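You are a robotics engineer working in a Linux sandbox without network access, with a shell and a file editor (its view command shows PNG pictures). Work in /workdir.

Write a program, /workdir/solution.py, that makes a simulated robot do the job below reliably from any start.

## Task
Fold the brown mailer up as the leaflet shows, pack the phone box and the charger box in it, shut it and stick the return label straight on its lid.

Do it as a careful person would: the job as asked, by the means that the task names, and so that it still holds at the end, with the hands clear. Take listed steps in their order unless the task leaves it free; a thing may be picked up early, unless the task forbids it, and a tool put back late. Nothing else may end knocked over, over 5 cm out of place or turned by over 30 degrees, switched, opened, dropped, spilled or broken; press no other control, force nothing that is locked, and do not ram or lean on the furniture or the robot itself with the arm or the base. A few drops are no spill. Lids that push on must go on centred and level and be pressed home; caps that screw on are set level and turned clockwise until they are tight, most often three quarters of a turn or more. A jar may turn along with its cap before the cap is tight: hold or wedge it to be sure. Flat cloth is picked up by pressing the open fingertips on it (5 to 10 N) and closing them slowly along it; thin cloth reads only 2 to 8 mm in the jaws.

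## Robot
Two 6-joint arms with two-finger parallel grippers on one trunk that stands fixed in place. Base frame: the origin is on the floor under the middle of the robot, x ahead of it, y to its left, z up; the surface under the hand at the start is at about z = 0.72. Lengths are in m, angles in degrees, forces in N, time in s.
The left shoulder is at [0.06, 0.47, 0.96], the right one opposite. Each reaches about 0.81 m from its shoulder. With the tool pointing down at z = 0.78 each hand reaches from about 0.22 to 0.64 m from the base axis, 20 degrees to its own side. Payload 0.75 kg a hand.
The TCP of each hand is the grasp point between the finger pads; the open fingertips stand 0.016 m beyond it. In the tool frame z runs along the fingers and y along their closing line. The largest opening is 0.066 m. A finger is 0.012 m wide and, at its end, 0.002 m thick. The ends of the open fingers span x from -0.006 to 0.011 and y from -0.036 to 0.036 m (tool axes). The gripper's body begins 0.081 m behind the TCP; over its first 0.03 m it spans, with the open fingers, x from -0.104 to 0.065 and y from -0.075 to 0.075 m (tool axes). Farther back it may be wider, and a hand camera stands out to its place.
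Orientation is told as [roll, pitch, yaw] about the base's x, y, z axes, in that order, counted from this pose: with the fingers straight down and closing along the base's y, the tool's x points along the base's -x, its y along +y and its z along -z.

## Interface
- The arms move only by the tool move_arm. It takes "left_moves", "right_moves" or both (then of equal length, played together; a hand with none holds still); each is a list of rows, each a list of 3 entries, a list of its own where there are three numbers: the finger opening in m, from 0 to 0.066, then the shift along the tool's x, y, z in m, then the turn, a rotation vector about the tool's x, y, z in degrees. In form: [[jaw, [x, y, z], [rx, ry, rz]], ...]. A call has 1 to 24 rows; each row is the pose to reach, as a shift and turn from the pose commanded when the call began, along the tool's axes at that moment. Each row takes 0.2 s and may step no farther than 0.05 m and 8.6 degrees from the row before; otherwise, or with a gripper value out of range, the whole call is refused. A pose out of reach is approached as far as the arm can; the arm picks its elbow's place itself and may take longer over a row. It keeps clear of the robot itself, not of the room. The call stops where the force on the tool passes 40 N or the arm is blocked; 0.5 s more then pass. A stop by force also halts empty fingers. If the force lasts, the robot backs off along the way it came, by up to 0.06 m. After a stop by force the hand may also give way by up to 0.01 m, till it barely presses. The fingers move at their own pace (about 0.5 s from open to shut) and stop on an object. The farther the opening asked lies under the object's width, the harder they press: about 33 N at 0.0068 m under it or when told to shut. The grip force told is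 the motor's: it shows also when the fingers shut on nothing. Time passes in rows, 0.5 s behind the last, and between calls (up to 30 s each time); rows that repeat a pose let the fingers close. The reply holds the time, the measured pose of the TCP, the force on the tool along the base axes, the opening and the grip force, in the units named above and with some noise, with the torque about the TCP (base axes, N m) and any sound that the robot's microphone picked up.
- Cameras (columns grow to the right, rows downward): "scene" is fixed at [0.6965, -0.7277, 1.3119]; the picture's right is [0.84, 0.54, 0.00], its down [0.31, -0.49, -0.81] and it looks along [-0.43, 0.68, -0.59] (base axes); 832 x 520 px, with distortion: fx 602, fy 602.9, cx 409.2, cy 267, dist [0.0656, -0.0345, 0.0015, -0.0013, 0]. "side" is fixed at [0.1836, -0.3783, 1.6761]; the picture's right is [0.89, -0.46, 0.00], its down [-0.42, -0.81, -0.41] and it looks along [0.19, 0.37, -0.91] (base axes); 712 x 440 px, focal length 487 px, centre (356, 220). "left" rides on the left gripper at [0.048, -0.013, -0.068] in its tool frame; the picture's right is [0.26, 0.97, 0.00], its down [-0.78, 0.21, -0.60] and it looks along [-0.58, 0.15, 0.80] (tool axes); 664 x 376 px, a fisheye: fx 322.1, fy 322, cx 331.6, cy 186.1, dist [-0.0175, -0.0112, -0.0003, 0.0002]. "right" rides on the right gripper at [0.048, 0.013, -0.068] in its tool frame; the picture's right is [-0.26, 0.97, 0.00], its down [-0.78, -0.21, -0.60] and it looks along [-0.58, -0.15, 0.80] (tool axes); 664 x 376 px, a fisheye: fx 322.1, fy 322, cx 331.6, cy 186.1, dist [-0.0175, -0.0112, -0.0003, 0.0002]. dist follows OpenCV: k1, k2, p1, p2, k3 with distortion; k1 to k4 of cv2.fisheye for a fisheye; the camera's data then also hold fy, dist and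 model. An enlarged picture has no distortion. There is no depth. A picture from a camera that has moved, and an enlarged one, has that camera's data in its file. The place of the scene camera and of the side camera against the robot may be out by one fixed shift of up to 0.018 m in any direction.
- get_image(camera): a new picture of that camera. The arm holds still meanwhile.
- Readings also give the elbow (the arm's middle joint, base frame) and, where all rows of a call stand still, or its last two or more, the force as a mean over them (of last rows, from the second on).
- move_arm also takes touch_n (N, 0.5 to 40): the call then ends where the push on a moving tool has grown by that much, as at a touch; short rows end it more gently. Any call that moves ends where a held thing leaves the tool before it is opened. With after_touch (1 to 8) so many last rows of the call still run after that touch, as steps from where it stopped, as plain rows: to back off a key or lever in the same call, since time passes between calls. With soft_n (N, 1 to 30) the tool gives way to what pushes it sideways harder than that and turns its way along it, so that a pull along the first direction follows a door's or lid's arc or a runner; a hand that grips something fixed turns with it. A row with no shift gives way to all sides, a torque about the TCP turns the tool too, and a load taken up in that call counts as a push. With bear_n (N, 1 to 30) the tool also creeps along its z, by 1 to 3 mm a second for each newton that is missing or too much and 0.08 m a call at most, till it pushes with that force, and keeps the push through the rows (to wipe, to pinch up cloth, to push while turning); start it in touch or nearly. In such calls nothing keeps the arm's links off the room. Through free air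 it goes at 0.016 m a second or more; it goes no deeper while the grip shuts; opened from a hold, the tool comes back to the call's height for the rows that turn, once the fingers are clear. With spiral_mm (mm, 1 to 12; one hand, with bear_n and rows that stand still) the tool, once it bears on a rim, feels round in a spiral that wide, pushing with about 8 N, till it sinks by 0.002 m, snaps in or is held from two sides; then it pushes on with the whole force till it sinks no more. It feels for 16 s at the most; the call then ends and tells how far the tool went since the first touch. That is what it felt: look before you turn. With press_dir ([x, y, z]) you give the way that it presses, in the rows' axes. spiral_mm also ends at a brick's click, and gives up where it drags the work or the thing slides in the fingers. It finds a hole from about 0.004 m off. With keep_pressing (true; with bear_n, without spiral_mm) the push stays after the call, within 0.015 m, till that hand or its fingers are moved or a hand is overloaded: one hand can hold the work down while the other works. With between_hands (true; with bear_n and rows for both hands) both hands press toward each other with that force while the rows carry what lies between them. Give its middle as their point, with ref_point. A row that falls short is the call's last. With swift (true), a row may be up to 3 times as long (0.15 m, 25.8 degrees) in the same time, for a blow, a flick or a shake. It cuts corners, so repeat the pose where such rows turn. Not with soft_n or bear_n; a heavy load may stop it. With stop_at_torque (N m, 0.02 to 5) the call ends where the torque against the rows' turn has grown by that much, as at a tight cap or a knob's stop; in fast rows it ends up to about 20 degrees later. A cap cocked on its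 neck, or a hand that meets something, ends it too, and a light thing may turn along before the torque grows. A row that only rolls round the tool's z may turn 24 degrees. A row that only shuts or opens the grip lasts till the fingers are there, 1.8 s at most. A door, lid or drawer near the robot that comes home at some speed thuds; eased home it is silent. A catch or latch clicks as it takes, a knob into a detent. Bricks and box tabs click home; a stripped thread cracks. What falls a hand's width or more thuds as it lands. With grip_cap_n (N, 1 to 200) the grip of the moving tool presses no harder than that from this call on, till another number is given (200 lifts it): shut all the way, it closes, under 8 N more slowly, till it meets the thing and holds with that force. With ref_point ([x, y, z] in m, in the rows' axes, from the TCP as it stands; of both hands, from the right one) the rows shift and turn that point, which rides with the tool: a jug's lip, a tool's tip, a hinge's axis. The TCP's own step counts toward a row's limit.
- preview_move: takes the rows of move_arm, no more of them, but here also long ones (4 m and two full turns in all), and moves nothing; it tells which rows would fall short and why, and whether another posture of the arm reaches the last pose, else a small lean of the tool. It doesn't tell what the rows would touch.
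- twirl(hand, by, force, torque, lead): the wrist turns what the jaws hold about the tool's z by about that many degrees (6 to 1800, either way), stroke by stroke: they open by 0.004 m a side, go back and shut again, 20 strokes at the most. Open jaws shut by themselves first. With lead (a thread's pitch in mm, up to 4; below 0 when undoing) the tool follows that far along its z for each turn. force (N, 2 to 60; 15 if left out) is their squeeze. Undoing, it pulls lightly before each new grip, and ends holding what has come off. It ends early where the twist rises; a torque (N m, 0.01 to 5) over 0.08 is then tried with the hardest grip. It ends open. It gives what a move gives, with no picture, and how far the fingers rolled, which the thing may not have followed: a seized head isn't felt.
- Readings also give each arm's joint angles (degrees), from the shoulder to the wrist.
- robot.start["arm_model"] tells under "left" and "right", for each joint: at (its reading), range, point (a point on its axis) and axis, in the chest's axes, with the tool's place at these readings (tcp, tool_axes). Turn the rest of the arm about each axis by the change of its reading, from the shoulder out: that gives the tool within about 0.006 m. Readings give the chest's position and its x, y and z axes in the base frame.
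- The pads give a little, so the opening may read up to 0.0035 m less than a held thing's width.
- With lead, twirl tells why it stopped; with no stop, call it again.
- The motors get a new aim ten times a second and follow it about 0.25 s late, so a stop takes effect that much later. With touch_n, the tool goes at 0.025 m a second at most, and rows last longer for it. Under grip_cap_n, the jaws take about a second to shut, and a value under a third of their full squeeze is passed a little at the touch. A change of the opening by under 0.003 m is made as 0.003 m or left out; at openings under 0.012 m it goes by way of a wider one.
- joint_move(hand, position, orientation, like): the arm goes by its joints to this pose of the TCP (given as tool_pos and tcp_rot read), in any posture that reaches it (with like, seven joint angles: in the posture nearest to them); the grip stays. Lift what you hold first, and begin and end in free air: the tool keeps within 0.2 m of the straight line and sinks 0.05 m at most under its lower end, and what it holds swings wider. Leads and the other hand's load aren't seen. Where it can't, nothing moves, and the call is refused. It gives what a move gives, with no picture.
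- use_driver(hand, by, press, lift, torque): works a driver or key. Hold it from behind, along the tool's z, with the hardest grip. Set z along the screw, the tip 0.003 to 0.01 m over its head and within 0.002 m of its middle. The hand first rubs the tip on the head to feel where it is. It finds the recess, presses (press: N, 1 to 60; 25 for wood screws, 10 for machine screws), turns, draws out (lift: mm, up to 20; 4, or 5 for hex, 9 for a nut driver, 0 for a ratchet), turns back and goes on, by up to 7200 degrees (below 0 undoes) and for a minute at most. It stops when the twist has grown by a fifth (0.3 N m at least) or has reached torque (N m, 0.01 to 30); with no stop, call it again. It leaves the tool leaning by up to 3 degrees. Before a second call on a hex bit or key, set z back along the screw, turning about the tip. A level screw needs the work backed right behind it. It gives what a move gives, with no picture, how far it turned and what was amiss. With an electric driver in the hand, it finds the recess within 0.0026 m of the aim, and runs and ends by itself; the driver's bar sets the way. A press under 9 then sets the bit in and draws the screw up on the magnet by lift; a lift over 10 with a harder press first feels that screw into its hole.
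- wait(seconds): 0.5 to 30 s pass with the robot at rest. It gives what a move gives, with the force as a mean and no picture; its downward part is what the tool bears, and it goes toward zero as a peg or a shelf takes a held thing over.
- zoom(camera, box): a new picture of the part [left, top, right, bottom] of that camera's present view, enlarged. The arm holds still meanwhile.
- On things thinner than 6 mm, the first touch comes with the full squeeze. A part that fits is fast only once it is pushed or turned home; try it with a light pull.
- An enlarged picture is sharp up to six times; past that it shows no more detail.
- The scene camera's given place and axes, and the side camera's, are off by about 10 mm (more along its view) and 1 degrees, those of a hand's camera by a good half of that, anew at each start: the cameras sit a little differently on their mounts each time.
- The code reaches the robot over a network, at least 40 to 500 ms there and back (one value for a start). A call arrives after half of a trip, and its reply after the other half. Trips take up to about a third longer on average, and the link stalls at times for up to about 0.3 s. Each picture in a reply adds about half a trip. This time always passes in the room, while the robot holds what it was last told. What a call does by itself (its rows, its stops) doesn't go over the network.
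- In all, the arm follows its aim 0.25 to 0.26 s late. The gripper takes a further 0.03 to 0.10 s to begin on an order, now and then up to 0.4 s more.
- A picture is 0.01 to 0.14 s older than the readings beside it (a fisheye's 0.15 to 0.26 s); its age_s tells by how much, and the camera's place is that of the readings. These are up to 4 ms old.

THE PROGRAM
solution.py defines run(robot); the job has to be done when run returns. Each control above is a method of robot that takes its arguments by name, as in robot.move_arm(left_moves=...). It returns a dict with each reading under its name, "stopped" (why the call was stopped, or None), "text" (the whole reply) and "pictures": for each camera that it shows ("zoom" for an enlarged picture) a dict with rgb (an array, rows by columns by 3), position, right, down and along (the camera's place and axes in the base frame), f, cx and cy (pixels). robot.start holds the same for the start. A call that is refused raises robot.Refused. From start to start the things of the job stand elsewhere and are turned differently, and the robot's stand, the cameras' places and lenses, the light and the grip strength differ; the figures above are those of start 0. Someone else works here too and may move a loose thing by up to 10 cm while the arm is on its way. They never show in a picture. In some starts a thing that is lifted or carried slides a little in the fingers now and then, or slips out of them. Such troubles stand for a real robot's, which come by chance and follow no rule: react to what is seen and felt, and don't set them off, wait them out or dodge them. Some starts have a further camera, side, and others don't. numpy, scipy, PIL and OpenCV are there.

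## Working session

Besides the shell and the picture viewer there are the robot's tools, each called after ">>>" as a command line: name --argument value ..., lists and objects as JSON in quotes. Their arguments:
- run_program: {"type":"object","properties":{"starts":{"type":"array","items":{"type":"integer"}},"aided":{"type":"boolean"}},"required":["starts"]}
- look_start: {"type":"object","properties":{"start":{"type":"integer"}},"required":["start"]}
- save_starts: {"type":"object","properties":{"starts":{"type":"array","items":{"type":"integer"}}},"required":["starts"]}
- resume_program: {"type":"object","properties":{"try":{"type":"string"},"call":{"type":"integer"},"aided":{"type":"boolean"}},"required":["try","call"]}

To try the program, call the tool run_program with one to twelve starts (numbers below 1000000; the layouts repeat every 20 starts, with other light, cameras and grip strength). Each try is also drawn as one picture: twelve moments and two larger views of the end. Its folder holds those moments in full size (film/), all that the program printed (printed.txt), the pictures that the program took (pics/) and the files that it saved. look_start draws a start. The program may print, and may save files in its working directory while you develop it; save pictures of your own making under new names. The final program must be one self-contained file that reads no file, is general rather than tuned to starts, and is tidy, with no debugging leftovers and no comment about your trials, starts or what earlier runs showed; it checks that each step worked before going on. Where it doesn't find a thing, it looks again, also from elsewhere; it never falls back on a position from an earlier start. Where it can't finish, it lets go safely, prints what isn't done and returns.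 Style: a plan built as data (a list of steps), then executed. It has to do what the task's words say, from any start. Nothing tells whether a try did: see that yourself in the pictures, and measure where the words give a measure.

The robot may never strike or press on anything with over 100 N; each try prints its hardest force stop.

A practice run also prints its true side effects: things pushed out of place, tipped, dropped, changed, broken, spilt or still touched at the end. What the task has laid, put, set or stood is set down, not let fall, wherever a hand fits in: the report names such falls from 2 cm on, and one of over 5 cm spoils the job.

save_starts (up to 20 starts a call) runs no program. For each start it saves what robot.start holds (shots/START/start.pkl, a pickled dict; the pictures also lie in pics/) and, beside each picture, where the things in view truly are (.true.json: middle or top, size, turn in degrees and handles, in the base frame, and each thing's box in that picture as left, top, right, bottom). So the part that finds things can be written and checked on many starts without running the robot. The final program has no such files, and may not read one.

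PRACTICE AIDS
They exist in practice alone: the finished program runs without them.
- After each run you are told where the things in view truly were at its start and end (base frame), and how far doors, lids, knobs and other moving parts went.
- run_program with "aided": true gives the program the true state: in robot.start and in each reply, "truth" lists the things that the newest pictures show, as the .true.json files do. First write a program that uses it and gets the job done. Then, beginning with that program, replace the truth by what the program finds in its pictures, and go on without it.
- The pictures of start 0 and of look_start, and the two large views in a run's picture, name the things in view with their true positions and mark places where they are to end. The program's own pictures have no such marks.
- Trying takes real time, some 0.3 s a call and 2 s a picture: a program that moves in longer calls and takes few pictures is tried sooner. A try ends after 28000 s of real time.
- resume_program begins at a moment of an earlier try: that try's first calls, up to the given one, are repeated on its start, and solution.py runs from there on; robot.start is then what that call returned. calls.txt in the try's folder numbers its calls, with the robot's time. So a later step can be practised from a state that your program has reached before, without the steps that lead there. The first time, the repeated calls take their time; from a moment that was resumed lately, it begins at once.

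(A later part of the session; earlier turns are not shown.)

>>> resume_program --try "102_start108" --call 390 --aided true

```text
start 108: the program ran to its end; ended at 1100 s after 185 calls; force stops 0; side effects: none; picture: runs/104_start108/film.png
truly, at the start (base frame, m): brown mailer middle [0.291, 0.025, 0.721], turned -82.0 degrees; phone box middle [0.619, 0.236, 0.729], turned 107.0 degrees; brown mailer inside top [0.295, 0.026, 0.723], turned -82.0 degrees; charger box middle [0.382, 0.28, 0.729], turned -125.0 degrees; return label middle [0.442, -0.299, 0.795], turned -64.0 degrees; brown mailer right inner wall middle [0.318, -0.166, 0.721], turned to 0.0 degrees (shut 90.0, open 0.0); brown mailer right back ear middle [0.391, -0.082, 0.721], turned to 0.0 degrees (shut 90.0, open 0.0); brown mailer right wall top middle [0.313, -0.134, 0.721], turned to 0.0 degrees (shut 90.0, open 0.0); brown mailer right outer wall middle [0.309, -0.102, 0.721], turned to -0.0 degrees (shut 90.0, open 0.0); label feeder middle [0.481, -0.281, 0.757], turned -64.0 degrees; brown mailer right lid wing middle [0.476, -0.059, 0.721], turned to 0.0 degrees (shut 90.0, open 0.0); brown mailer right front ear middle [0.224, -0.105, 0.721], turned to -0.0 degrees (shut 90.0, open 0.0); brown mailer back wall middle [0.376, 0.037, 0.721], turned to -0.0 degrees (shut 90.0, open 0.0); brown mailer left back ear middle [0.358, 0.155, 0.721], turned to 0.0 degrees (shut 90.0, open 0.0); brown mailer left inner wall middle [0.264, 0.216, 0.721], turned to 0.0 degrees (shut 90.0, open 0.0); brown mailer left wall top middle [0.269, 0.184, 0.721], turned to 0.0 degrees (shut 90.0, open 0.0)
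truly, at the end (base frame, m): brown mailer middle [0.36, 0.022, 0.721], turned -97.0 degrees; phone box middle [0.619, 0.236, 0.729], turned 107.0 degrees; brown mailer inside top [0.364, 0.021, 0.723], turned -97.0 degrees; charger box middle [0.511, 0.237, 0.729], turned -125.0 degrees; return label middle [0.442, -0.299, 0.795], turned -64.0 degrees; brown mailer left lid wing middle [0.434, 0.122, 0.836], turned to 1.2 degrees (shut 90.0, open 0.0); brown mailer right lid wing middle [0.407, -0.094, 0.836], turned to 0.5 degrees (shut 90.0, open 0.0); brown mailer right inner wall middle [0.336, -0.169, 0.727], turned to 10.4 degrees (shut 90.0, open 0.0); brown mailer left wall top middle [0.373, 0.116, 0.781], turned to 89.3 degrees (shut 90.0, open 0.0); brown mailer right wall top middle [0.34, -0.138, 0.722], turned to 0.1 degrees (shut 90.0, open 0.0); brown mailer left outer wall middle [0.373, 0.12, 0.751], turned to 89.5 degrees (shut 90.0, open 0.0); brown mailer left inner wall middle [0.372, 0.112, 0.752], turned to 90.0 degrees (shut 90.0, open 0.0); brown mailer left back ear middle [0.405, 0.112, 0.751], turned to 89.5 degrees (shut 90.0, open 0.0); brown mailer left front ear middle [0.34, 0.12, 0.751], turned to 89.5 degrees (shut 90.0, open 0.0); brown mailer right back ear middle [0.38, -0.08, 0.751], turned to 81.5 degrees (shut 90.0, open 0.0); brown mailer right outer wall middle [0.344, -0.105, 0.722], turned to 0.1 degrees (shut 90.0, open 0.0)
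truly, parts that move: brown mailer right inner wall turns from 90 (shut) to 0 (open) degrees: 0 at the start, -0.1 to 30.6 on the way, 10.4 at the end; brown mailer right back ear turns from 90 (shut) to 0 (open) degrees: 0 at the start, -22.4 to 154.8 on the way, 81.5 at the end; brown mailer right wall top turns from 90 (shut) to 0 (open) degrees: 0 at the start, -0.4 to 9.1 on the way, 0.1 at the end; brown mailer right outer wall turns from 90 (shut) to 0 (open) degrees: -0 at the start, -5.7 to 1.4 on the way, 0.1 at the end; brown mailer right lid wing turns from 90 (shut) to 0 (open) degrees: 0 at the start, 0 to 0.7 on the way, 0.5 at the end; brown mailer right front ear turns from 90 (shut) to 0 (open) degrees: -0 at the start, -27.9 to 165.3 on the way, 87.9 at the end; brown mailer back wall turns from 90 (shut) to 0 (open) degrees: -0 at the start, -0.1 to 90.7 on the way, 88 at the end; brown mailer left back ear turns from 90 (shut) to 0 (open) degrees: 0 at the start, -28.6 to 172 on the way, 89.5 at the end
8 lift the left side @391
  plan 3 opt0 [0.358 0.018] -7 tow=None gap 50 margin 29 lee 8 things 4
#1 [22 86 36] l d[ 1  0 -1] F[-4  3  2] w61.9/0 
#3 [22 86 36] l d[ 3  2 -1] F[ 2 -1 -3] w31.0/0 back_earL=108.4 back=90.7
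#5 [22 86 36] l d[ 2  1 -1] F[-4  3  3] w61.9/0 back=84.3
  839s #6 back=85 | moved [1 1] 0 
  plan 3 opt0 [0.36  0.019] -7 tow=None gap 53 margin 30 lee 8 things 4
#9 [-22  86  36] l d[1 1 0] F[-3  2  2] w61.9/0 front_earL=105.2 back_earL=89.7
#11 [-22  86  36] l d[-3  0 -1] F[-4  3  2] w31.2/1 front_earL=112.6 front=92.4
#13 [-22  86  36] l d[0 1 0] F[ 4 -2 -3] w62.4/0 front_earL=107.1 front=86.7
  901s #14 front=86 | moved [1 1] 0 
  plan 3 opt0 [0.361 0.019] -7 tow=None gap 52 margin 31 lee 8 things 4
  954s #16 outerL=44 innerL=17 | moved [0 2] 0 
9 roll the left side over @485
  plan 3 opt0 [0.362 0.021] -7 tow=None gap 54 margin 32 lee 8 things 4
#19 [-28  80  61] l d[-4 -2  0] F[-2  1  0] w30.5/0 topL=70.7 front_earL=89.2 innerL=42.6 outerL=80.4
#21 [-28  71  59] l d[-2  0  0] F[-5  3  2] w38.4/0 
#23 [-28  68  53] l d[-2  0 -1] F[-4  3  5] w41.5/0 innerL=51.8 outerL=83.7 back_earL=91.8 back=86.2
#25 [-28  67  45] l d[-2  1 -3] F[-4  2  3] w37.7/0 topL=81.1 innerL=54.8 outerL=86.6 back_earL=89.1
#27 [-28  67  34] l d[-3  2 -5] F[-5  3  3] w32.4/0 outerL=88.5 topL=93.7
#29 [-28  71  23] l d[-2  1 -1] F[-3  3  3] w29.8/0 innerL=59.8 topL=97.7
#31 [-28  80  21] l d[-1 -3  4] F[-5 -1 -1] w26.4/2 innerL=65.2 topL=96.0
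#33 [-28  90  23] l d[0 0 5] F[ 4 -2 -2] w8.2/33 innerL=111.8 topL=68.2
   ! 1035 heard: click, click
#35 [-28  90  18] l d[1 0 1] F[-3  3 17] w8.9/13 innerL=99.1 outerL=90.4 topL=81.3
#37 [-28  90  18] l d[1 0 1] F[-1  3  8] w8.9/12 
#39 [-28  90  18] l d[-1 -2  0] F[-3  3  1] w13.9/0 
#41 [-28  78  19] l d[-2 -1  0] F[ 4 -5 -2] w35.8/0 back=87.8
  1069s #42 back=89 front_earL=83 back_earL=83 outerL=92 topL=80 innerL=100 | moved [0 1] 0 
  1099s #44 front_earL=89 | moved [-1  2] 0  topL!89 innerL!90 back_earL!90
DONE @ 575
settles [1.2 1.9 0.8]
real 202
```

```bash
cd /workdir; ls src; awk 'length>120' src/[a-h]_*.py | head; wc -l src/[a-h]_*.py; cat src/final.sh; cat src/mk.sh
```

```text
a_math.py
b_arms.py
c_model.py
d_vision.py
e_calib.py
f_strokes.py
final.sh
g_room.py
h_job.py
mk.sh
z_aided.py
   201 src/a_math.py
   338 src/b_arms.py
    62 src/c_model.py
   336 src/d_vision.py
    38 src/e_calib.py
   484 src/f_strokes.py
   232 src/g_room.py
   539 src/h_job.py
  2230 total
#!/bin/bash
cd /workdir/src; cat a_math.py b_arms.py c_model.py d_vision.py e_calib.py f_strokes.py g_room.py h_job.py | sed -e :a -e '/^\n*$/{$d;N;ba' -e '}' > ../solution.py; python3 -m py_compile ../solution.py
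#!/bin/bash
# usage: mk.sh "N0=0;RESUME=None;LAST=99;TRIES=2" [extra files]
cd /workdir/src; cfg="$1"; shift; (cat a_math.py b_arms.py c_model.py d_vision.py e_calib.py f_strokes.py g_room.py h_job.py; echo "N0=0;RESUME=None;LAST=99;TRIES=2;$cfg"; cat z_aided.py "$@") > ../solution.py; python3 -m py_compile ../solution.py
```

```bash
cd /workdir; cat src/h_job.py
```

```text
# ---------------------------------------------------------------- the job

TAG = {1: 'L', -1: 'R'}
ROLLED = {'outer': 89.5, 'top': 90, 'inner': 89.5, 'front_ear': 89.5, 'back_ear': 89.5}
PACKED_TOP = {'phone': 0.021, 'charger': 0.039}
LID_TOP = 0.061
FINISH = (0.39, 0.)                         # where the mailer lies best once its walls stand
FINISHING = wing_stroke() + mirrored(show_stroke(Hold(0, 0, 0), False) + stick_stroke(Hold(0, 0, 0)))
SURE = 0.7                                  # the likeness from which a thing counts as seen
SEARCH = ((0.45, 0.25), (0.33, 0.33), (0.56, 0.3), (0.54, 0.1), (0.3, 0.12), (0.42, -0.05))
Grasp = namedtuple('Grasp', 'cost frame R put')


class Job:
    """What is known of the table, and the steps of the work."""

    def __init__(self, robot):
        self.robot, self.drive = robot, Driver(robot)
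        self.arms = self.drive.arms
        self.box, self.angles, self.locked = planar(0.31, 0, 0), dict.fromkeys(HINGES, 0.), set()
        self.things, self.bounds, self.achieved, self.expected = {}, None, set(), {}
        self.doubted, self.hold, self.flips = set(), None, ()

    # Looking.

    def lookout(self, side, rise=0):
        """Bring a hand to where it is out of the way and its camera sees the mailer."""
        x, y, yaw = xy_yaw(self.box)
        frame = planar(np.clip(x, 0.31, 0.44), np.clip(y, -0.16, 0.16), np.clip(yaw, -0.2, 0.2))
        self.drive.perform(move('turn', LOOKOUT.but((0, 0, rise)), flip=False), side, frame)

    def both_views(self):
        for side in TAG:
            self.lookout(side)
        return self.drive.photos(*self.arms.values())

    def look(self, **expected):
        """See where the mailer and the loose boxes lie and how the mailer is folded. Returns the views."""
        free = [name for name in HINGES if name not in self.locked]
        expected = {name: angle for name, angle in expected.items() if name in free}
        for _ in range(3):
            views, before = self.both_views(), self.box
            tracker = Tracker(views, self.box, self.angles, expected,
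                              [name for name in free if name in expected or abs(self.angles[name]) > 3])
            x = tracker.follow()
            if tracker.misfit(x) > 0.015:
                box, angles = tracker.unpack(x)
                tracker = Tracker(views, self.box, self.angles, expected, free)
                x = tracker.search(np.r_[xy_yaw(box), [angles[name] for name in free]])
            self.box, angles = tracker.unpack(x)
            if tracker.misfit(x) < 0.05:
                self.angles = angles
                if apart(self.box, before)[0] < 0.04:
                    self.notice(views)
                    return views
        raise Trouble('the mailer does not look as it should')

    def note(self, name, T):
        self.things[name] = Thing(T, SIZES[name])
        if name == 'label':
            self.things['feeder'] = Thing(T @ pose([0.043, 0, 0]), (0.118, 0.12, 0.075))

    def notice(self, views):
        """Keep track of the loose boxes from afar. Half hidden, a box may seem turned about its mark."""
        for name in PACKED_TOP.keys() - self.achieved - self.doubted:
            likeness, T = best_spot(views, name, TABLE + SIZES[name][2], (0.45, 0.25), 0.3)
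            if likeness > SURE and not self.inside(T):
                known, mark = self.things.get(name), np.r_[MARKS[name][0].outline.mean(0) / 1e3, 0]
                if not known or apart(T, known.pose)[0] < 0.02 or norm(apply(T, mark) - apply(known.pose, mark)) > 0.02:
                    self.note(name, T)

    def inside(self, T):
        return (np.abs((inv(self.box) @ T)[:2, 3]) < (0.05, 0.085)).all()

    def peer(self, side, point, z):
        """A view of a point from high above."""
        out = (np.r_[point, 0] - shoulder(side)) * (1, 1, 0)
        height = TABLE + 0.235 - z
        tips = shoulder(side) * (1, 1, 0) + unit(out) * np.clip(norm(out) - 0.6 * height, 0.2, 0.47) + (z + height) * UP
        arm = self.arms[side]
        self.drive.swing(arm, Aim(at_tip(tips, rz(np.arctan2(out[1], out[0])) @ DOWN), 0.066, np.zeros(3)))
        return self.drive.photos(arm)[0]

    def find(self, name):
        """Look for a thing where it was last seen, and then all over its side of the table."""
        side, z = -1 if name == 'label' else 1, TABLE + SIZES[name][2]
        hints = [self.things[name].pose[:2, 3]] if name in self.things else []
        self.lookout(side, 65)
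        for hint in hints + [np.multiply(point, (1, side)) for point in SEARCH]:
            for _ in range(2):
                likeness, T = spot(self.peer(side, hint, z), name, z, hint, 0.22)
                if likeness < SURE or self.inside(T):
                    break
                if norm(T[:2, 3] - hint) < 0.03:
                    self.note(name, T)
                    return self.lookout(side, 65)
                hint = T[:2, 3]
        self.lookout(side, 65)
        raise Trouble(f'the {name} is not to be seen')

    # Making room and working.

    def make_room(self, options, ideal, fee=25, handicap=6, errand=None, **folds):
        """Lay the mailer where one of the (stroke, side) options has room, and return its index."""
        def plan(things):
            planner = Planner(self.arms, things, self.bounds, errand)
            return planner, planner.best(sweeps, tows, xy_yaw(self.box), np.r_[ideal, 0], fee, handicap)

        def obstacle(cost):
            """A loose box that is worth sliding out of the way, and the shift."""
            for name in sorted(PACKED_TOP.keys() & self.things.keys()):
                planner, choice = plan([thing for other, thing in self.things.items() if other != name])
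                needs, now = [(sweeps[choice.option], choice.place)], xy_yaw(self.box)
                if choice.tow is not None:
                    needs += [(tows[choice.tow], place) for place in np.linspace(now, choice.place, 5)]
                extra, shift = planner.parking(self.things[name], Sweep([], 1, self.angles), now, needs)
                if choice.cost + extra + 25 < cost:
                    return name, shift

        sweeps = [Sweep(stroke, side, self.angles, {**self.angles, **folds}) for stroke, side in options]
        holds = tow_options(self.angles)
        tows = [Sweep(stroke, side, self.angles) for stroke, side in holds]
        for fee in (fee, fee + 25, fee + 50, fee + 80, np.inf):
            choice = plan(list(self.things.values()))[1]
            if choice.cost > 70 and errand is None and fee < np.inf and (found := obstacle(choice.cost)):
                self.slide(*found)
                self.look()
                choice = plan(list(self.things.values()))[1]
            if choice.tow is None:
                return choice.option
            goal = planar(*choice.place, self.box[2, 3])
            self.drive.perform(*holds[choice.tow], self.box, goal)
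            self.box = goal
            self.look()

    def effort(self, stroke, side, frame):
        """The cost of a stroke away from the mailer, as to reach, the robot's stand and the table."""
        sweep, place = Sweep(stroke, side), xy_yaw(frame)
        return (4 * shortfall(sweep.leeway(place, self.arms), 7)
                + 3 * shortfall(sweep.margins(place[None], self.bounds)[0, 0], 8))

    @staticmethod
    def errand(stroke, side, frame):
        return apply(frame, Sweep(stroke, side).points / 1e3)

    def slide(self, name, shift):
        """Slide a box over the table with the left hand."""
        self.find(name)
        T = self.things[name].pose
        frames = [planar(*T[:2, 3], azimuth) for azimuth in (self.outward(name), 0)]
        options = [(slope, slide_stroke(slope, shift @ frame[:3, :3] * 1e3), frame)
                   for frame in frames for slope in range(-60, 41, 10)]
        _, stroke, frame = min(options, key=lambda key: self.effort(key[1], 1, key[2]) + abs(key[0] + 20) / 10)
        if self.locked:
            self.make_room([([], 1)], FINISH, errand=self.errand(stroke, 1, frame))
        self.drive.perform(stroke, 1, frame)
        self.note(name, pose(shift) @ T)
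        self.find(name)

    def work(self, stroke, side, **expected):
        """Play a stroke, and look at what it has done."""
        self.expected = expected
        self.drive.perform(stroke, side, self.box)
        return self.look(**expected)

    def folded(self, **least):
        return all(self.angles[name] >= angle for name, angle in least.items())

    def withdraw(self, arm, let_go=True):
        """Draw a hand back, up and to its own side, leaning it if reach demands. Tell whether it is out."""
        def go(*tips, **options):
            aims = [Aim(at_tip(p, R), jaw, np.zeros(3)) for p in tips]
            return self.drive.attempt(self.drive.move, {arm: aims}, step=15, **options)

        def is_high():
            return apply(arm.pose(), TIP)[2] > TABLE + 0.11

        def gap():
            return max(0, BYPASS / 1e3 - arm.side * apply(inv(self.box) @ arm.pose(), TIP)[1])

        for tilt in (0, 0, 12, 24):
            if is_high() and gap() < 0.07:
                break
            arm.relax()
            tip, R, jaw = apply(arm.pose(), TIP), arm.pose()[:3, :3], arm.row.aim.jaw
            if let_go and arm.grip > 3 and arm.width > 0.001:
                jaw = min(0.066, arm.width + 0.012)
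            go(tip + 0.002 * UP, hold=2, grip_cap_n=200)
            back = tip - 0.05 * R[:, 2]
            above = np.r_[back[:2], max(back[2], TABLE + 0.14)]
            R = rot(rad(tilt) * unit(np.cross(tip - shoulder(arm.side), UP))) @ R
            if go(back, above) and is_high():
                go(above + arm.side * gap() * self.box[:3, 1])
        return is_high()

    def back_off(self):
        """Draw both hands out of the work, the one that holds it down last. Tell whether they are out."""
        return all([self.withdraw(arm) for arm in sorted(self.arms.values(), key=lambda arm: norm(arm.row.aim.push))])

    # The steps.

    def survey(self):
        """Find the flat blank, and calibrate the arms and their cameras on it."""
        for arm in self.arms.values():
            arm.calibration = np.zeros(21)
            arm.stay(0.066)
        views = self.both_views()
        self.box, share = find_blank(views)
        if share < 0.5:
            self.box, share = find_blank(views + [View(self.robot.get_image(camera='scene')['pictures']['scene'])])
        views = []
        for side, arm in self.arms.items():
            for T in survey_poses(side, self.box[1, 3]):
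                self.drive.move({arm: [Aim(T, 0.066, np.zeros(3))]}, step=45, turn=8)
                views += self.drive.photos(arm)
            self.lookout(side)
        for least in (0, 5):
            sightings = [(view, seen) for view in views if (seen := sight_blank(view, self.box)) is not None]
            counts = [sum(view.arm is arm for view, _ in sightings) for arm in self.arms.values()]
            if not sightings or min(counts) < least:
                raise Trouble('the blank is not where it was first seen')
            self.box, misses = calibrate(self.arms, sightings, self.box)
        fitted = self.box
        for arm in self.arms.values():
            arm.stay(0.066)
        self.look()
        if np.percentile(misses, 80) > 0.002 or apart(fitted, self.box)[0] > 0.004:
            raise Trouble('the views of the blank do not agree')
        self.achieved.add('survey')

    def find_things(self):
        """Find the boxes and the label, and from their places the free part of the table."""
        for name in SIZES.keys() - self.things.keys():
            self.find(name)
        blank = apply(self.box, card_points({}) / 1e3)
        self.bounds = Bounds(min(RIGHT_Y, self.things['label'].pose[1, 3] - 0.015),
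                             max(blank[:, 1].max(), *(thing.rim()[:, 1].max() for thing in self.things.values())),
                             max(PLATFORM_X, blank[:, 0].min()) + 0.03)

    def raise_wall(self, wall):
        """Pinch an ear of a wall up, and raise the wall by it."""
        ears = {side: f'{wall}_ear{TAG[side]}' for side in TAG}
        if self.angles[wall] > 35:
            pinch = []
            takes = [(take_standing_wall(wall, self.angles[wall], self.angles[ears[side]]), side) for side in TAG]
        else:
            pinch = pinch_stroke(82 if wall == 'back' else -80, 146.5)
            turns = (10, -8) if wall == 'back' else (-10,)
            takes = [(take_flat_wall(wall, turn), side) for side in TAG for turn in turns]
        options = [(pinch + wall_stroke(wall, *take), side) for take, side in takes]
        take, side = takes[self.make_room(options, (0.32, 0.04), **{wall: 150})]
        if pinch:
            self.work(pinch, side, **{ears[side]: 12})
            if self.angles[ears[side]] < 6:
                raise Trouble('the ear has not come up')
        self.work(wall_stroke(wall, *take), side, **{wall: 86, ears[side]: -3, ears[-side]: -10})

    def loosen_side(self, side):
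        """Bend the edge of a flat side up, so that a finger fits under it."""
        stroke = pinch_stroke(-20, 220.2, 36, 180)
        self.make_room([(stroke, side)], (0.35, 0.04 * side))
        self.work(stroke, side, **{'inner' + TAG[side]: 11})

    def fold_ears(self, side):
        """Fold in those ears of one side that still stand out, one at a time."""
        def stroke(walls):
            sweeps = (ear_stroke(wall, self.angles[wall], self.angles[ears[wall]]) for wall in walls)
            return held(sum(sweeps, []), HOLD_BASE, 20)

        ears = {wall: f'{wall}_ear{TAG[side]}' for wall in ('back', 'front')}
        walls = [wall for wall, ear in ears.items() if self.angles[ear] < 76]
        for k, wall in enumerate(walls):
            ahead = [stroke(walls[k:]) + lift_stroke() + roll_stroke()] * (side > 0) + [stroke(walls[k:])]
            self.make_room([(option, side) for option in ahead + [stroke([wall])]], (0.355, 0.03 * side), handicap=35)
            self.work(stroke([wall]), side, **{ears[wall]: 86})

    def lift_side(self, side):
        """Raise a side from the table. A leaning wall is set upright first, as its ear would be in the way."""
        def make_room(stroke):
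            options = [(held(stroke + ahead, HOLD_BASE, 20), side) for ahead in (roll_stroke(), [])]
            self.make_room(options, (0.355, 0.03 * side), 50 if side > 0 else 25, 35)

        for wall in ('back', 'front'):
            if self.angles[wall] < 84.5:
                make_room(upright_stroke(wall) + lift_stroke())
                self.work(held(upright_stroke(wall), HOLD_BASE, 20), side, **{wall: 87})
        make_room(lift_stroke())
        self.work(held(lift_stroke(), HOLD_BASE, 20), side, **{'outer' + TAG[side]: 48})

    def roll_side(self, side):
        """Roll a side over its ears, and press its tabs home."""
        def upright():
            return self.drive.clicks or self.folded(**{outer: 80}) and self.angles[top] + self.angles[inner] > 155

        rolled = {name + TAG[side]: angle for name, angle in ROLLED.items()}
        outer, top, inner, *ears = rolled
        if not upright():
            if not self.folded(**{outer: 25}):
                if not self.folded(**dict.fromkeys(ears, 60)):
                    self.fold_ears(side)
                self.lift_side(side)
            roll = held(roll_stroke(self.angles[top] + self.angles[inner] > 75), HOLD_BASE, 20)
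            self.make_room([(roll + seat_stroke(), side)], (0.355, 0.03 * side), 50)
            self.work(roll, side, **rolled)
        for force in (25, 32):
            if not upright():
                raise Trouble('the inner wall has not stayed down')
            self.work(seat_stroke(force), side, **rolled)
            if self.drive.clicks:
                break
        if upright():
            if self.locked:
                rolled.update(front=89.3, back=89.3)
            self.angles.update(rolled)
            self.locked.update(rolled)

    def outward(self, name):
        """The direction (radians) in which a thing lies from the left shoulder."""
        return np.arctan2(*(self.things[name].pose[:3, 3] - shoulder(1))[1::-1])

    def grasps(self, name):
        """Ways to take a box, leaning as far as reach demands."""
        (x, y, yaw), azimuth = xy_yaw(self.things[name].pose), self.outward(name)
        to_read = inv(self.arms[1].error(self.arms[1].q))
        for quarter, put in enumerate(PUTS[name]):
            frame = planar(x, y, azimuth + (yaw + (quarter + 1) * np.pi / 2 - azimuth) % np.pi - np.pi / 2)
            toward = np.sign(frame[:3, :3].T @ rz(azimuth) @ (0, -1, 0))
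            for pitch, roll in product(range(0, 13, 4), (0, 4, 8)):
                R = ry(rad(pitch) * toward[1]) @ rx(rad(roll) * toward[0]) @ DOWN
                spare = min(leeway(postures(1, to_read @ frame @ way.pose(1))[0]) for way in pick_ways(R))
                yield Grasp(4 * shortfall(spare, 5) + 0.5 * pitch + roll + 6 * quarter, frame, R, put)

    def grasp(self, name):
        return min(self.grasps(name), key=lambda grasp: grasp.cost)

    def draw_near(self, name):
        """Bring a box within easy reach of the left hand, and clear of the robot's stand."""
        for _ in range(3):
            x = self.things[name].pose[0, 3]
            if x < 0.265:
                self.slide(name, np.array([0.3 - x, 0, 0]))
            elif self.grasp(name).cost > 32:
                self.slide(name, rz(self.outward(name)) @ (-0.07, 0, 0))

    def bypass(self, grasp):
        """The waypoint, in a grasp's frame, by which the hand keeps clear of the mailer's wing."""
        above, to_box = pick_ways(grasp.R)[0], inv(self.box) @ grasp.frame
        return above.but(to_box[1, :3] * max(0, BYPASS - apply(to_box, above.p / 1e3)[1] * 1e3))

    def sight_box(self, name, grasp):
        """Bring the left hand over a box, and return the grasp shifted to where the box lies now."""
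        beside, above, before = self.bypass(grasp), pick_ways(grasp.R)[0], self.things[name].pose
        self.drive.perform(move('turn', beside, flip=False) + move('go', above), 1, grasp.frame)
        likeness, T = spot(self.drive.photos(self.arms[1])[0], name, TABLE + SIZES[name][2], grasp.frame[:2, 3], 0.06)
        if likeness < 0.6 or apart(T, before)[0] > 0.02 or abs(askew(T, before)) > 15:
            self.drive.perform(move('go', beside), 1, grasp.frame)
            self.doubted.add(name)
            self.find(name)
            raise Trouble(f'the {name} box has moved')
        self.note(name, T)
        return grasp._replace(frame=planar(*T[:2, 3], xy_yaw(grasp.frame)[2] + rad(askew(T, before))))

    def is_packed(self, name, views):
        likeness, T = best_spot(views, name, self.box[2, 3] + PACKED_TOP[name], self.box[:2, 3], 0.1)
        return likeness > (0.5 if name == 'phone' else 0.65) and self.inside(T)

    def put_back(self, grasp):
        """If the left hand still holds a box, set it down where it was taken from."""
        arm = self.arms[1]
        if arm.width > 0.03 and arm.grip > 5 and self.withdraw(arm, let_go=False):
            self.drive.perform(return_stroke(grasp.R, self.bypass(grasp)), 1, grasp.frame)

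    def pack(self, name):
        """Set a box down in the mailer, and see that it lies there."""
        if not self.is_packed(name, self.look()):
            self.draw_near(name)
            grasp = self.grasp(name)
            errand = self.errand(pick_stroke(grasp.R, grasp.put.jaw), 1, grasp.frame)
            self.make_room([(put_stroke(grasp.put) + FINISHING, 1)], FINISH, errand=errand)
            grasp = self.sight_box(name, grasp)
            fetch = pick_stroke(grasp.R, grasp.put.jaw) + move('go', self.bypass(grasp).but(grip=0))
            try:
                self.drive.perform(fetch, 1, grasp.frame)
                self.drive.perform(put_stroke(grasp.put), 1, self.box)
            except (Trouble, self.robot.Refused):
                self.put_back(grasp)
                raise
            if not self.is_packed(name, self.look()) and self.drive.attempt(self.find, name):
                raise Trouble(f'the {name} box lies outside the mailer')
        self.achieved.add(name)
        del self.things[name]

    def wings_in(self):
        return self.folded(lid=36, wingL=72, wingR=72)

    def fold_wings(self):
        """Fold the wings in and lower the lid; a lid that came down without them is raised first."""
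        self.make_room([(FINISHING, 1)], FINISH)
        if self.folded(lid=42):
            stroke = held(reopen_stroke(self.angles['lid'], self.angles['tuck']), HOLD_WALL, 20)
            self.work(stroke, 1, lid=33, wingL=85, wingR=85)
        stroke = wing_stroke(*(self.angles[name] for name in ('lid', 'wingL', 'wingR')))
        self.work(stroke, 1, lid=65, wingL=88, wingR=88)

    def crease_tuck(self):
        """Crease the tuck flap, with the wings in."""
        def stroke():
            return crease_stroke(self.angles['lid'], self.angles['tuck'])

        if not self.wings_in():
            self.fold_wings()
        if not self.wings_in():
            raise Trouble('the wings have not stayed in')
        self.make_room([(held(stroke() + tuck_stroke(), HOLD_WALL, 20), 1)], FINISH)
        self.work(held(stroke(), HOLD_WALL, 20), 1, lid=46, tuck=59)

    def tuck_in(self):
        """Steer the tuck flap in behind the front wall."""
        if self.angles['lid'] > 54 or not self.wings_in():
            self.crease_tuck()
        self.work(held(tuck_stroke(), HOLD_WALL, 20), 1, lid=78, tuck=99)

    def tucked_in(self):
        return self.folded(lid=64, tuck=80) or self.folded(lid=78)

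    def shut_lid(self):
        """Press the lid home, once its flap is in."""
        if not self.tucked_in():
            self.tuck_in()
        if self.tucked_in():
            self.work(shut_stroke(), 1, lid=91, tuck=88)

    def label_skew(self, views):
        """The angle (degrees) by which the label lies askew on the lid; None if it is not there."""
        likeness, T = best_spot(views, 'stuck label', self.box[2, 3] + LID_TOP, self.box[:2, 3], 0.08)
        return askew(T, self.box) if likeness > 0.55 else None

    def sight_label(self, hold):
        """See with the left hand's camera how the right hand really holds the label."""
        hand = self.arms[-1].pose()
        normal = hand[:3, 1] * np.sign(hand[2, 1])
        between_fingers = pose(apply(hand, TIP), np.c_[hand[:3, 2], np.cross(normal, hand[:3, 2]), normal])
        level, view = planar(0.4, 0, 0), self.drive.photos(self.arms[1])[0]
        view.as_read, view.arm = level @ inv(between_fingers) @ view.pose(), None
        middle = apply(level, rz(-rad(hold.turn)) @ (LABEL_END - hold.u, hold.v, 0) / 1e3)
        likeness, T = spot(view, 'label', TABLE, middle, 0.03)
        if likeness > 0.45:
            u, v, turn = xy_yaw(inv(T) @ level) * (1e3, 1e3, deg(1))
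            if abs(turn - hold.turn) < 30:
                return Hold(turn, u + LABEL_END, -v)
        return hold

    def peel_label(self):
        """Take the label from the feeder, by the grip that suits the right arm best."""
        def cost(hold, slope, flip):
            stroke = peel_stroke(hold, slope, flip)
            return (self.effort(stroke, -1, frame) + 3 * shortfall(Sweep(stroke, -1).points[:, 2].min(), 30)
                    + 0.3 * hold.turn + abs(slope - 22))

        frame = planar(*xy_yaw(self.things['label'].pose))
        holds = [Hold(turn, 0, turn / 4.5) for turn in range(0, 91, 15)]
        hold, slope, flip = min(product(holds, (16, 22, 28, 34), (False, True)), key=lambda key: cost(*key))
        peel = peel_stroke(hold, slope, flip)
        options = [(show_stroke(hold, flip) + stick_stroke(hold) + smooth_stroke(), -1) for flip in (False, True)]
        flipped = bool(self.make_room(options, FINISH, errand=self.errand(peel, -1, frame)))
        self.hold, self.flips = hold, (flipped, not flipped)
        self.drive.perform(peel, -1, frame)

    def lay_label(self):
        """Take the label from the feeder, unless it still clings to the fingers, and lay it on the lid."""
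        if self.drive.attempt(self.find, 'label'):
            self.peel_label()
        if not any(self.drive.attempt(self.drive.perform, show_stroke(self.hold, flip), -1, self.box)
                   for flip in self.flips):
            raise Trouble('the label cannot be brought to the lid')
        return self.work(stick_stroke(self.sight_label(self.hold)), -1)

    def stick_label(self):
        """Lay the label on the lid, press it on and see how straight it lies."""
        if self.label_skew(self.look()) is None and self.label_skew(self.lay_label()) is None:
            raise Trouble('the label is not on the lid')
        skew = self.label_skew(self.work(smooth_stroke(), -1))
        if skew is None:
            raise Trouble('the label has not stayed on the lid')
        if abs(skew) > 5:
            print(f'The label lies {abs(skew):.0f} degrees askew.')
        self.achieved.add('label')

    def carry_out(self, step):
        """Try a step until it is done, and tell whether it is."""
        self.drive.clicks = 0
        for _ in range(step.tries):
            if step.done(self):
                break
            self.expected = {}
            try:
                step.act(self, *step.arguments)
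            except (Trouble, self.robot.Refused) as trouble:
                print(f'While trying to {step.title}: {trouble}')
                if not self.back_off():
                    return False
                if 'survey' in self.achieved:
                    self.drive.attempt(self.look, **self.expected)
        return step.done(self)


Step = namedtuple('Step', 'title act arguments done tries', defaults=(5,))
PLAN = [
    Step('find the mailer', Job.survey, (), lambda job: 'survey' in job.achieved),
    Step('find the boxes and the label', Job.find_things, (), lambda job: job.bounds is not None, 2),
    Step('raise the front wall', Job.raise_wall, ('front',), lambda job: job.folded(front=79)),
    Step('raise the back wall', Job.raise_wall, ('back',), lambda job: job.folded(back=78)),
    Step('loosen the left side', Job.loosen_side, (1,), lambda job: job.folded(innerL=6)),
    Step('loosen the right side', Job.loosen_side, (-1,), lambda job: job.folded(innerR=6)),
    Step('fold the right ears in', Job.fold_ears, (-1,), lambda job: job.folded(front_earR=76, back_earR=76), 6),
    Step('fold the left ears in', Job.fold_ears, (1,), lambda job: job.folded(front_earL=76, back_earL=76), 6),
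    Step('lift the left side', Job.lift_side, (1,), lambda job: job.folded(outerL=25)),
    Step('roll the left side over', Job.roll_side, (1,), lambda job: 'topL' in job.locked),
    Step('lift the right side', Job.lift_side, (-1,), lambda job: job.folded(outerR=25)),
    Step('roll the right side over', Job.roll_side, (-1,), lambda job: 'topR' in job.locked),
    Step('pack the phone box', Job.pack, ('phone',), lambda job: 'phone' in job.achieved, 6),
    Step('pack the charger box', Job.pack, ('charger',), lambda job: 'charger' in job.achieved, 6),
    Step('fold the wings in', Job.fold_wings, (), lambda job: job.folded(lid=45) and job.wings_in()),
    Step('crease the tuck flap', Job.crease_tuck, (), lambda job: job.folded(tuck=45)),
    Step('tuck the flap in', Job.tuck_in, (), Job.tucked_in),
    Step('shut the lid', Job.shut_lid, (), lambda job: job.folded(lid=86, tuck=50), 4),
    Step('stick the label on', Job.stick_label, (), lambda job: 'label' in job.achieved, 3),
]


def run(robot):
    """Carry out the plan, and say what is left undone."""
    job = Job(robot)
    for k, step in enumerate(PLAN):
        if not job.carry_out(step):
            job.back_off()
            print('Not done: ' + '; '.join(step.title for step in PLAN[k:]) + '.')
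            return
    print('The mailer is folded, packed, shut and labelled.')
```

```bash
cd /workdir; cat dev/fk.sh; time ./dev/fk.sh 35 2>&1 | tail -25; cd src; ./mk.sh "TRIES=6"; cat z_aided.py
```

```text
#!/bin/bash
cd /workdir; python3 dev/fake.py "range(0,20,2)" "$@" > /tmp/f0.txt 2>&1 &  python3 dev/fake.py "range(1,20,2)" "$@" > /tmp/f1.txt 2>&1; wait
cat /tmp/f0.txt /tmp/f1.txt | sort -n
 0 cpu 20  13:T0[37 o0 440,20,-4 g62 m37P l5] | tows 7
 1 cpu 18  3:T0!112Sc(-120,-0)T0 13:Sc(67,0) | tows 7
 2 cpu 21  3:T0Sp(50,40)T0[48 o1 325,20,8 g2 m4P l10] | tows 8
 3 cpu 42  2:T4!28Sc(-70,20)T4 6:T0[44 o0 405,170,4 g22 m47F l4]T0 10:T0[41 o0 350,110,-4 g12 m15P l7] 13:Sc(79,0) | tows 8
 4 cpu 18  | tows 8
 5 cpu 17  | tows 6
 6 cpu 26  2:T6!28Sc(-10,40)T6 6:T0[44 o1 330,-30,-12 g2 m8P l15]T0 | tows 7
 7 cpu 17  | tows 6
 8 cpu 18  3:[81 o0 330,10,-12 g4 m9P l-0]Sc(130,-40)T0 | tows 4
 9 cpu 16  | tows 5
10 cpu 20  13:Sc(-58,40)T0T0 | tows 8
11 cpu 15  | tows 5
12 cpu 16  | tows 6
13 cpu 22  3:T0[40 o0 325,50,-12 g8 m4P l10] 6:T0!58Sc(-170,-0)T0 13:Sc(57,0) | tows 8
14 cpu 19  | tows 9
15 cpu 18  | tows 5
16 cpu 14  | tows 4
17 cpu 24  3:T0Sc(-150,-0)T0 13:Sc(76,0) | tows 7
18 cpu 27  3:T0!71Sc(-110,-0)T0[86 o2 320,-30,-8 g2 m-1P l9] 12:T0[112 o0 400,-30,16 g28 m6P l-1] 13:Sc(75,0) | tows 7
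19 cpu 20  3:T0Sp(70,-0)T0 | tows 8
# ---- development harness (logging only)
import pickle, glob, time, traceback, builtins
np.set_printoptions(precision=3,suppress=True,linewidth=170)
_trace=open('trace.txt','w')
def print(*a):
    line=' '.join(map(str,a)); _trace.write(line+'\n'); _trace.flush()
    if globals().get('LOUD') or line.startswith(('FAILED','DONE','real','ERROR','While','The label')): builtins.print(line[:200])
SHORT={'front wall':'front','back wall':'back','lid':'lid','tuck flap':'tuck'}
for w,s,g in(('left','L',1),('right','R',-1)):
    for a,k in(('front ear','front_ear'),('back ear','back_ear'),('lid wing','wing'),('outer wall','outer'),('wall top','top'),('inner wall','inner')): SHORT[w+' '+a]=k+s
class Spy:
    def __init__(s,robot): s.r=robot; s.Refused=robot.Refused; s.start=robot.start; s.truth={}; s.now={}; s.n=0; s.t=0; s.log=[]; s.calls=[]; s.seen(robot.start); s.told={}; s.tag=''
    def seen(s,r):
        s.t=r.get('time',s.t); now={SHORT.get(t['name'].replace('brown mailer ',''),t['name']):t for t in r.get('truth',[])}; s.now.update(now); s.truth.update(now)
        odd=[l for l in r['text'].split('\n') if l.startswith(('stopped','heard')) or 'short' in l and 'joints allow' not in l]
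        if odd: print('   !',round(s.t),re.sub(r'\(the readings.*|; the commanded.*|stopped in |the force on the tool passed its limit|, approached as far as the arm can','',' '.join(odd))[:130])
    def __getattr__(s,name):
        def call(**kw):
            s.n+=1
            try: r=getattr(s.r,name)(**kw)
            except s.Refused as e: print('   refused',name,str(e)[:200]); raise
            s.seen(r)
            if 'left_tool_pos' in r: s.last=r; s.calls.append((s.n,name,s.tag,kw,{k:v for k,v in r.items() if k not in('pictures','truth')}))
            return r
        return call
    def angles(s): return {k:v['now'] for k,v in s.now.items() if k in PANELS}
def wrap(owner,name):
    def deco(f):
        old=owner[name] if isinstance(owner,dict) else getattr(owner,name); new=lambda *a,**k:f(old,*a,**k)
        owner.__setitem__(name,new) if isinstance(owner,dict) else setattr(owner,name,new)
    return deco
@wrap(Driver,'photos')
def _(old,self,*arms):
    s=self.robot; s.now={}; V=old(self,*arms)
    for v in V: s.log.append(dict(c=v.camera,side=v.arm.side,q=v.q,cal=v.arm.calibration,T=v.pose(),width=v.arm.width,tag=s.tag,truth=dict(s.truth),now=list(s.now),t=s.t,hand=v.arm.pose(),other=self.arms[-v.arm.side].pose()))
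    return V
_m=[0]
@wrap(Tracker,'misfit')
def _(old,self,x): _m[0]=old(self,x); return _m[0]
@wrap(Tracker,'search')
def _(old,self,x): print(f'    search (misfit {_m[0]:.3f})'); return old(self,x)
@wrap(Job,'look')
def _(old,self,**ex):
    s=self.robot; before=dict(box=self.box,angles=dict(self.angles),expected=ex,locked=set(self.locked))
    try: return old(self,**ex)
    finally:
        for e in s.log[-2:]: e.update(look=True,before=before,box=self.box,angles=dict(self.angles))
        D=inv(before['box'])@self.box; A={k:v for k,v in self.angles.items() if abs(v-s.told.get(k,0))>3.5}; s.told.update(A); T=s.angles()
        print(f'  {s.t:.0f}s #{len(s.log)-2}',' '.join(f'{k}={v:.0f}' for k,v in A.items()),'| moved',(D[:2,3]*1e3).round().astype(int),int(deg(xy_yaw(D)[2]).round()),f'm{_m[0]*100:.1f}'*int(_m[0]>0.005),*[f'{k}!{T[k]:.0f}' for k in T if abs(T[k]-self.angles[k])>7])
@wrap(Planner,'best')
def _(old,self,sweeps,*a):
    c=old(self,sweeps,*a); _,k,place,tow=c; w=sweeps[k]
    print(f'  plan {c.cost:.0f} opt{k} {place[:2]} {deg(place[2]):.0f} tow={tow} gap {w.clearance(place[None],self.things)[0]:.0f} margin {w.margins(place[None],self.bounds).min():.0f} lee {w.leeway(place,self.arms):.0f} things {len(self.things)}'); return c
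@wrap(Job,'slide')
def _(old,self,name,shift):
    p=self.things[name].pose[:2,3]; print('    slide',name,p,shift[:2]); old(self,name,shift); print('    slid, off by',((self.things[name].pose[:2,3]-p-shift[:2])*1e3).round())
@wrap(Job,'sight_label')
def _(old,self,hold): r=old(self,hold); print('    hold',np.round(hold,1),np.round(r,1)); return r
@wrap(globals(),'calibrate')
def _(old,*a): r=old(*a); print('  misses',(r[1]*1e3).round(1)); return r
@wrap(globals(),'find_blank')
def _(old,*a): r=old(*a); print('  blank',xy_yaw(r[0]),f'{r[1]:.2f}'); return r
@wrap(globals(),'best_spot')
def _(old,views,name,z,middle,radius):
    r=old(views,name,z,middle,radius)
    if radius<0.2 and r[1] is not None: print(f'    in box: {name} {r[0]:.2f}',((r[1][:2,3]-middle)*1e3).round(),deg(xy_yaw(r[1])[2]).round(1))
    return r
@wrap(Job,'note')
def _(old,self,name,T):
    if name not in self.things or apart(T,self.things[name].pose)[0]>0.012: print('    seen',name,T[:2,3],deg(xy_yaw(T)[2]).round())
    old(self,name,T)
@wrap(Job,'sight_box')
def _(old,self,name,g): g=old(self,name,g); print('    grasp',round(g.cost),g.R[:,2].round(2),g.put.jaw); return g
@wrap(Job,'label_skew')
def _(old,self,v): r=old(self,v); print('    skew',r); return r
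@wrap(Job,'back_off')
def _(old,self,*a,**k):
    tb=sys.exc_info()[2]
    if tb: print('    at',[(f.name,f.lineno) for f in traceback.extract_tb(tb)][1:4],f'call {self.robot.n} t {self.robot.t:.0f} #{len(self.robot.log)}'); self.drive.photos(*self.arms.values())
    return old(self,*a,**k)
import sys
_settles=[]
@wrap(Driver,'settle')
def _(old,self,arms):
    n=self.robot.n; a=[norm(x.miss())*1e3 for x in arms]; old(self,arms); b=[norm(x.miss())*1e3 for x in arms]; _settles.append((self.robot.n-n,max(a),max(b)))
    if max(b)>2.5: print(f'    settle {self.robot.t:.0f}s',np.round(a,1),np.round(b,1))
@wrap(Driver,'do_ground')
def _(old,self,arms,f):
    old(self,arms,f)
    if abs(arms[0].rise)>0.0025: print(f'    ground {self.robot.t:.0f}s {arms[0].name} {arms[0].rise*1e3:.1f}')
def checkpoint(job,i):
    s=job.robot; st=dict(i=i,cal={k:a.calibration for k,a in job.arms.items()},rows={k:tuple([a.row.command,tuple(a.row.aim),a.row.q,a.trailing,a.trim]) for k,a in job.arms.items()},things={k:tuple(t) for k,t in job.things.items()},told=s.told,
        job={k:(tuple(v) if k in('bounds','hold') and v else v) for k,v in vars(job).items() if k not in('robot','drive','arms','things')},t=s.t,n=s.n)
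    pickle.dump(st,open(f'ck{i:02d}.pkl','wb'))
def restore(job,path):
    st=pickle.load(open(path,'rb')); s=job.robot; vars(job).update(st['job']); s.told=st['told']; job.things={k:Thing(*t) for k,t in st['things'].items()}
    for k,a in job.arms.items(): a.calibration=st['cal'][k]; c,aim,q,a.trailing,a.trim=st['rows'][k]; a.row=Row(c,Aim(*aim),q)
    if job.bounds: job.bounds=Bounds(*(tuple(job.bounds)+(0.215,))[:3])
    s.n+=st['n']; return st['i']
def run(robot):
    s=Spy(robot); job=Job(s); first=0; t0=time.time()
    try:
        if RESUME and robot.start["time"]>5: first=restore(job,min((f'/workdir/runs/{r}/ck{i:02d}.pkl' for r,i in RESUME),key=lambda p:abs(pickle.load(open(p,'rb'))['t']-robot.start['time'])))
        if first and "PREP" in globals(): first=PREP(job) or first
        for i,step in list(enumerate(PLAN))[first:(LAST if first else globals().get("LAST0",99))+1]:
            checkpoint(job,i); print(f'{i} {step.title} @{s.n}'); s.tag=step.title
            if not job.carry_out(step._replace(tries=min(step.tries,TRIES))): print('FAILED',step.title); job.back_off(); break
        else: checkpoint(job,min(LAST+1,len(PLAN))); print('DONE @',s.n)
    except Exception as e: print('ERROR',repr(e),[(f.name,f.lineno) for f in traceback.extract_tb(e.__traceback__)])
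    print('settles',np.mean(_settles+[(0,0,0)],0).round(1)); print('real',round(time.time()-t0)); pickle.dump(s.log,open('log.pkl','wb')); pickle.dump(s.calls,open('calls.pkl','wb'))

TRACE=globals().get('TRACE')
if TRACE:
    _go=Driver.do_go; _last={}
    def traced(self,arms,frame,*ways,**o):
        s=self.robot; mode=TRACE(s,arms,ways,o)
        if not mode: return _go(self,arms,frame,*ways,**o)
        for k,w in enumerate(ways):
            try: _go(self,arms,frame,w,**{**o,'hold':o.get('hold',0) if k==len(ways)-1 else 0})
            finally:
                if mode>1: self.photos(*[arms[0],self.arms[-arms[0].side]][:mode-1])
                A={k:v for k,v in s.angles().items() if abs(v-_last.setdefault(k,v))>1.5}; _last.update(A); out=''
                for a in arms:
                    tip=apply(inv(frame)@a.pose(),w.offset(a.side))*1e3*[1,a.side,1]; F=frame[:3,:3].T@s.last[a.name+'_contact_force']*[1,a.side,1]
                    out+=f' {a.name[0]} d{(tip-w.p).round().astype(int)} F{F.round().astype(int)} w{a.width*1e3:.1f}/{a.grip:.0f}'
                print(f'#{len(s.log)-1} {w.p.round().astype(int)}{out}',' '.join(f'{k}={v:.1f}' for k,v in A.items()))
    Driver.do_go=traced
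real	3m30.531s
user	6m29.273s
sys	0m11.940s
```

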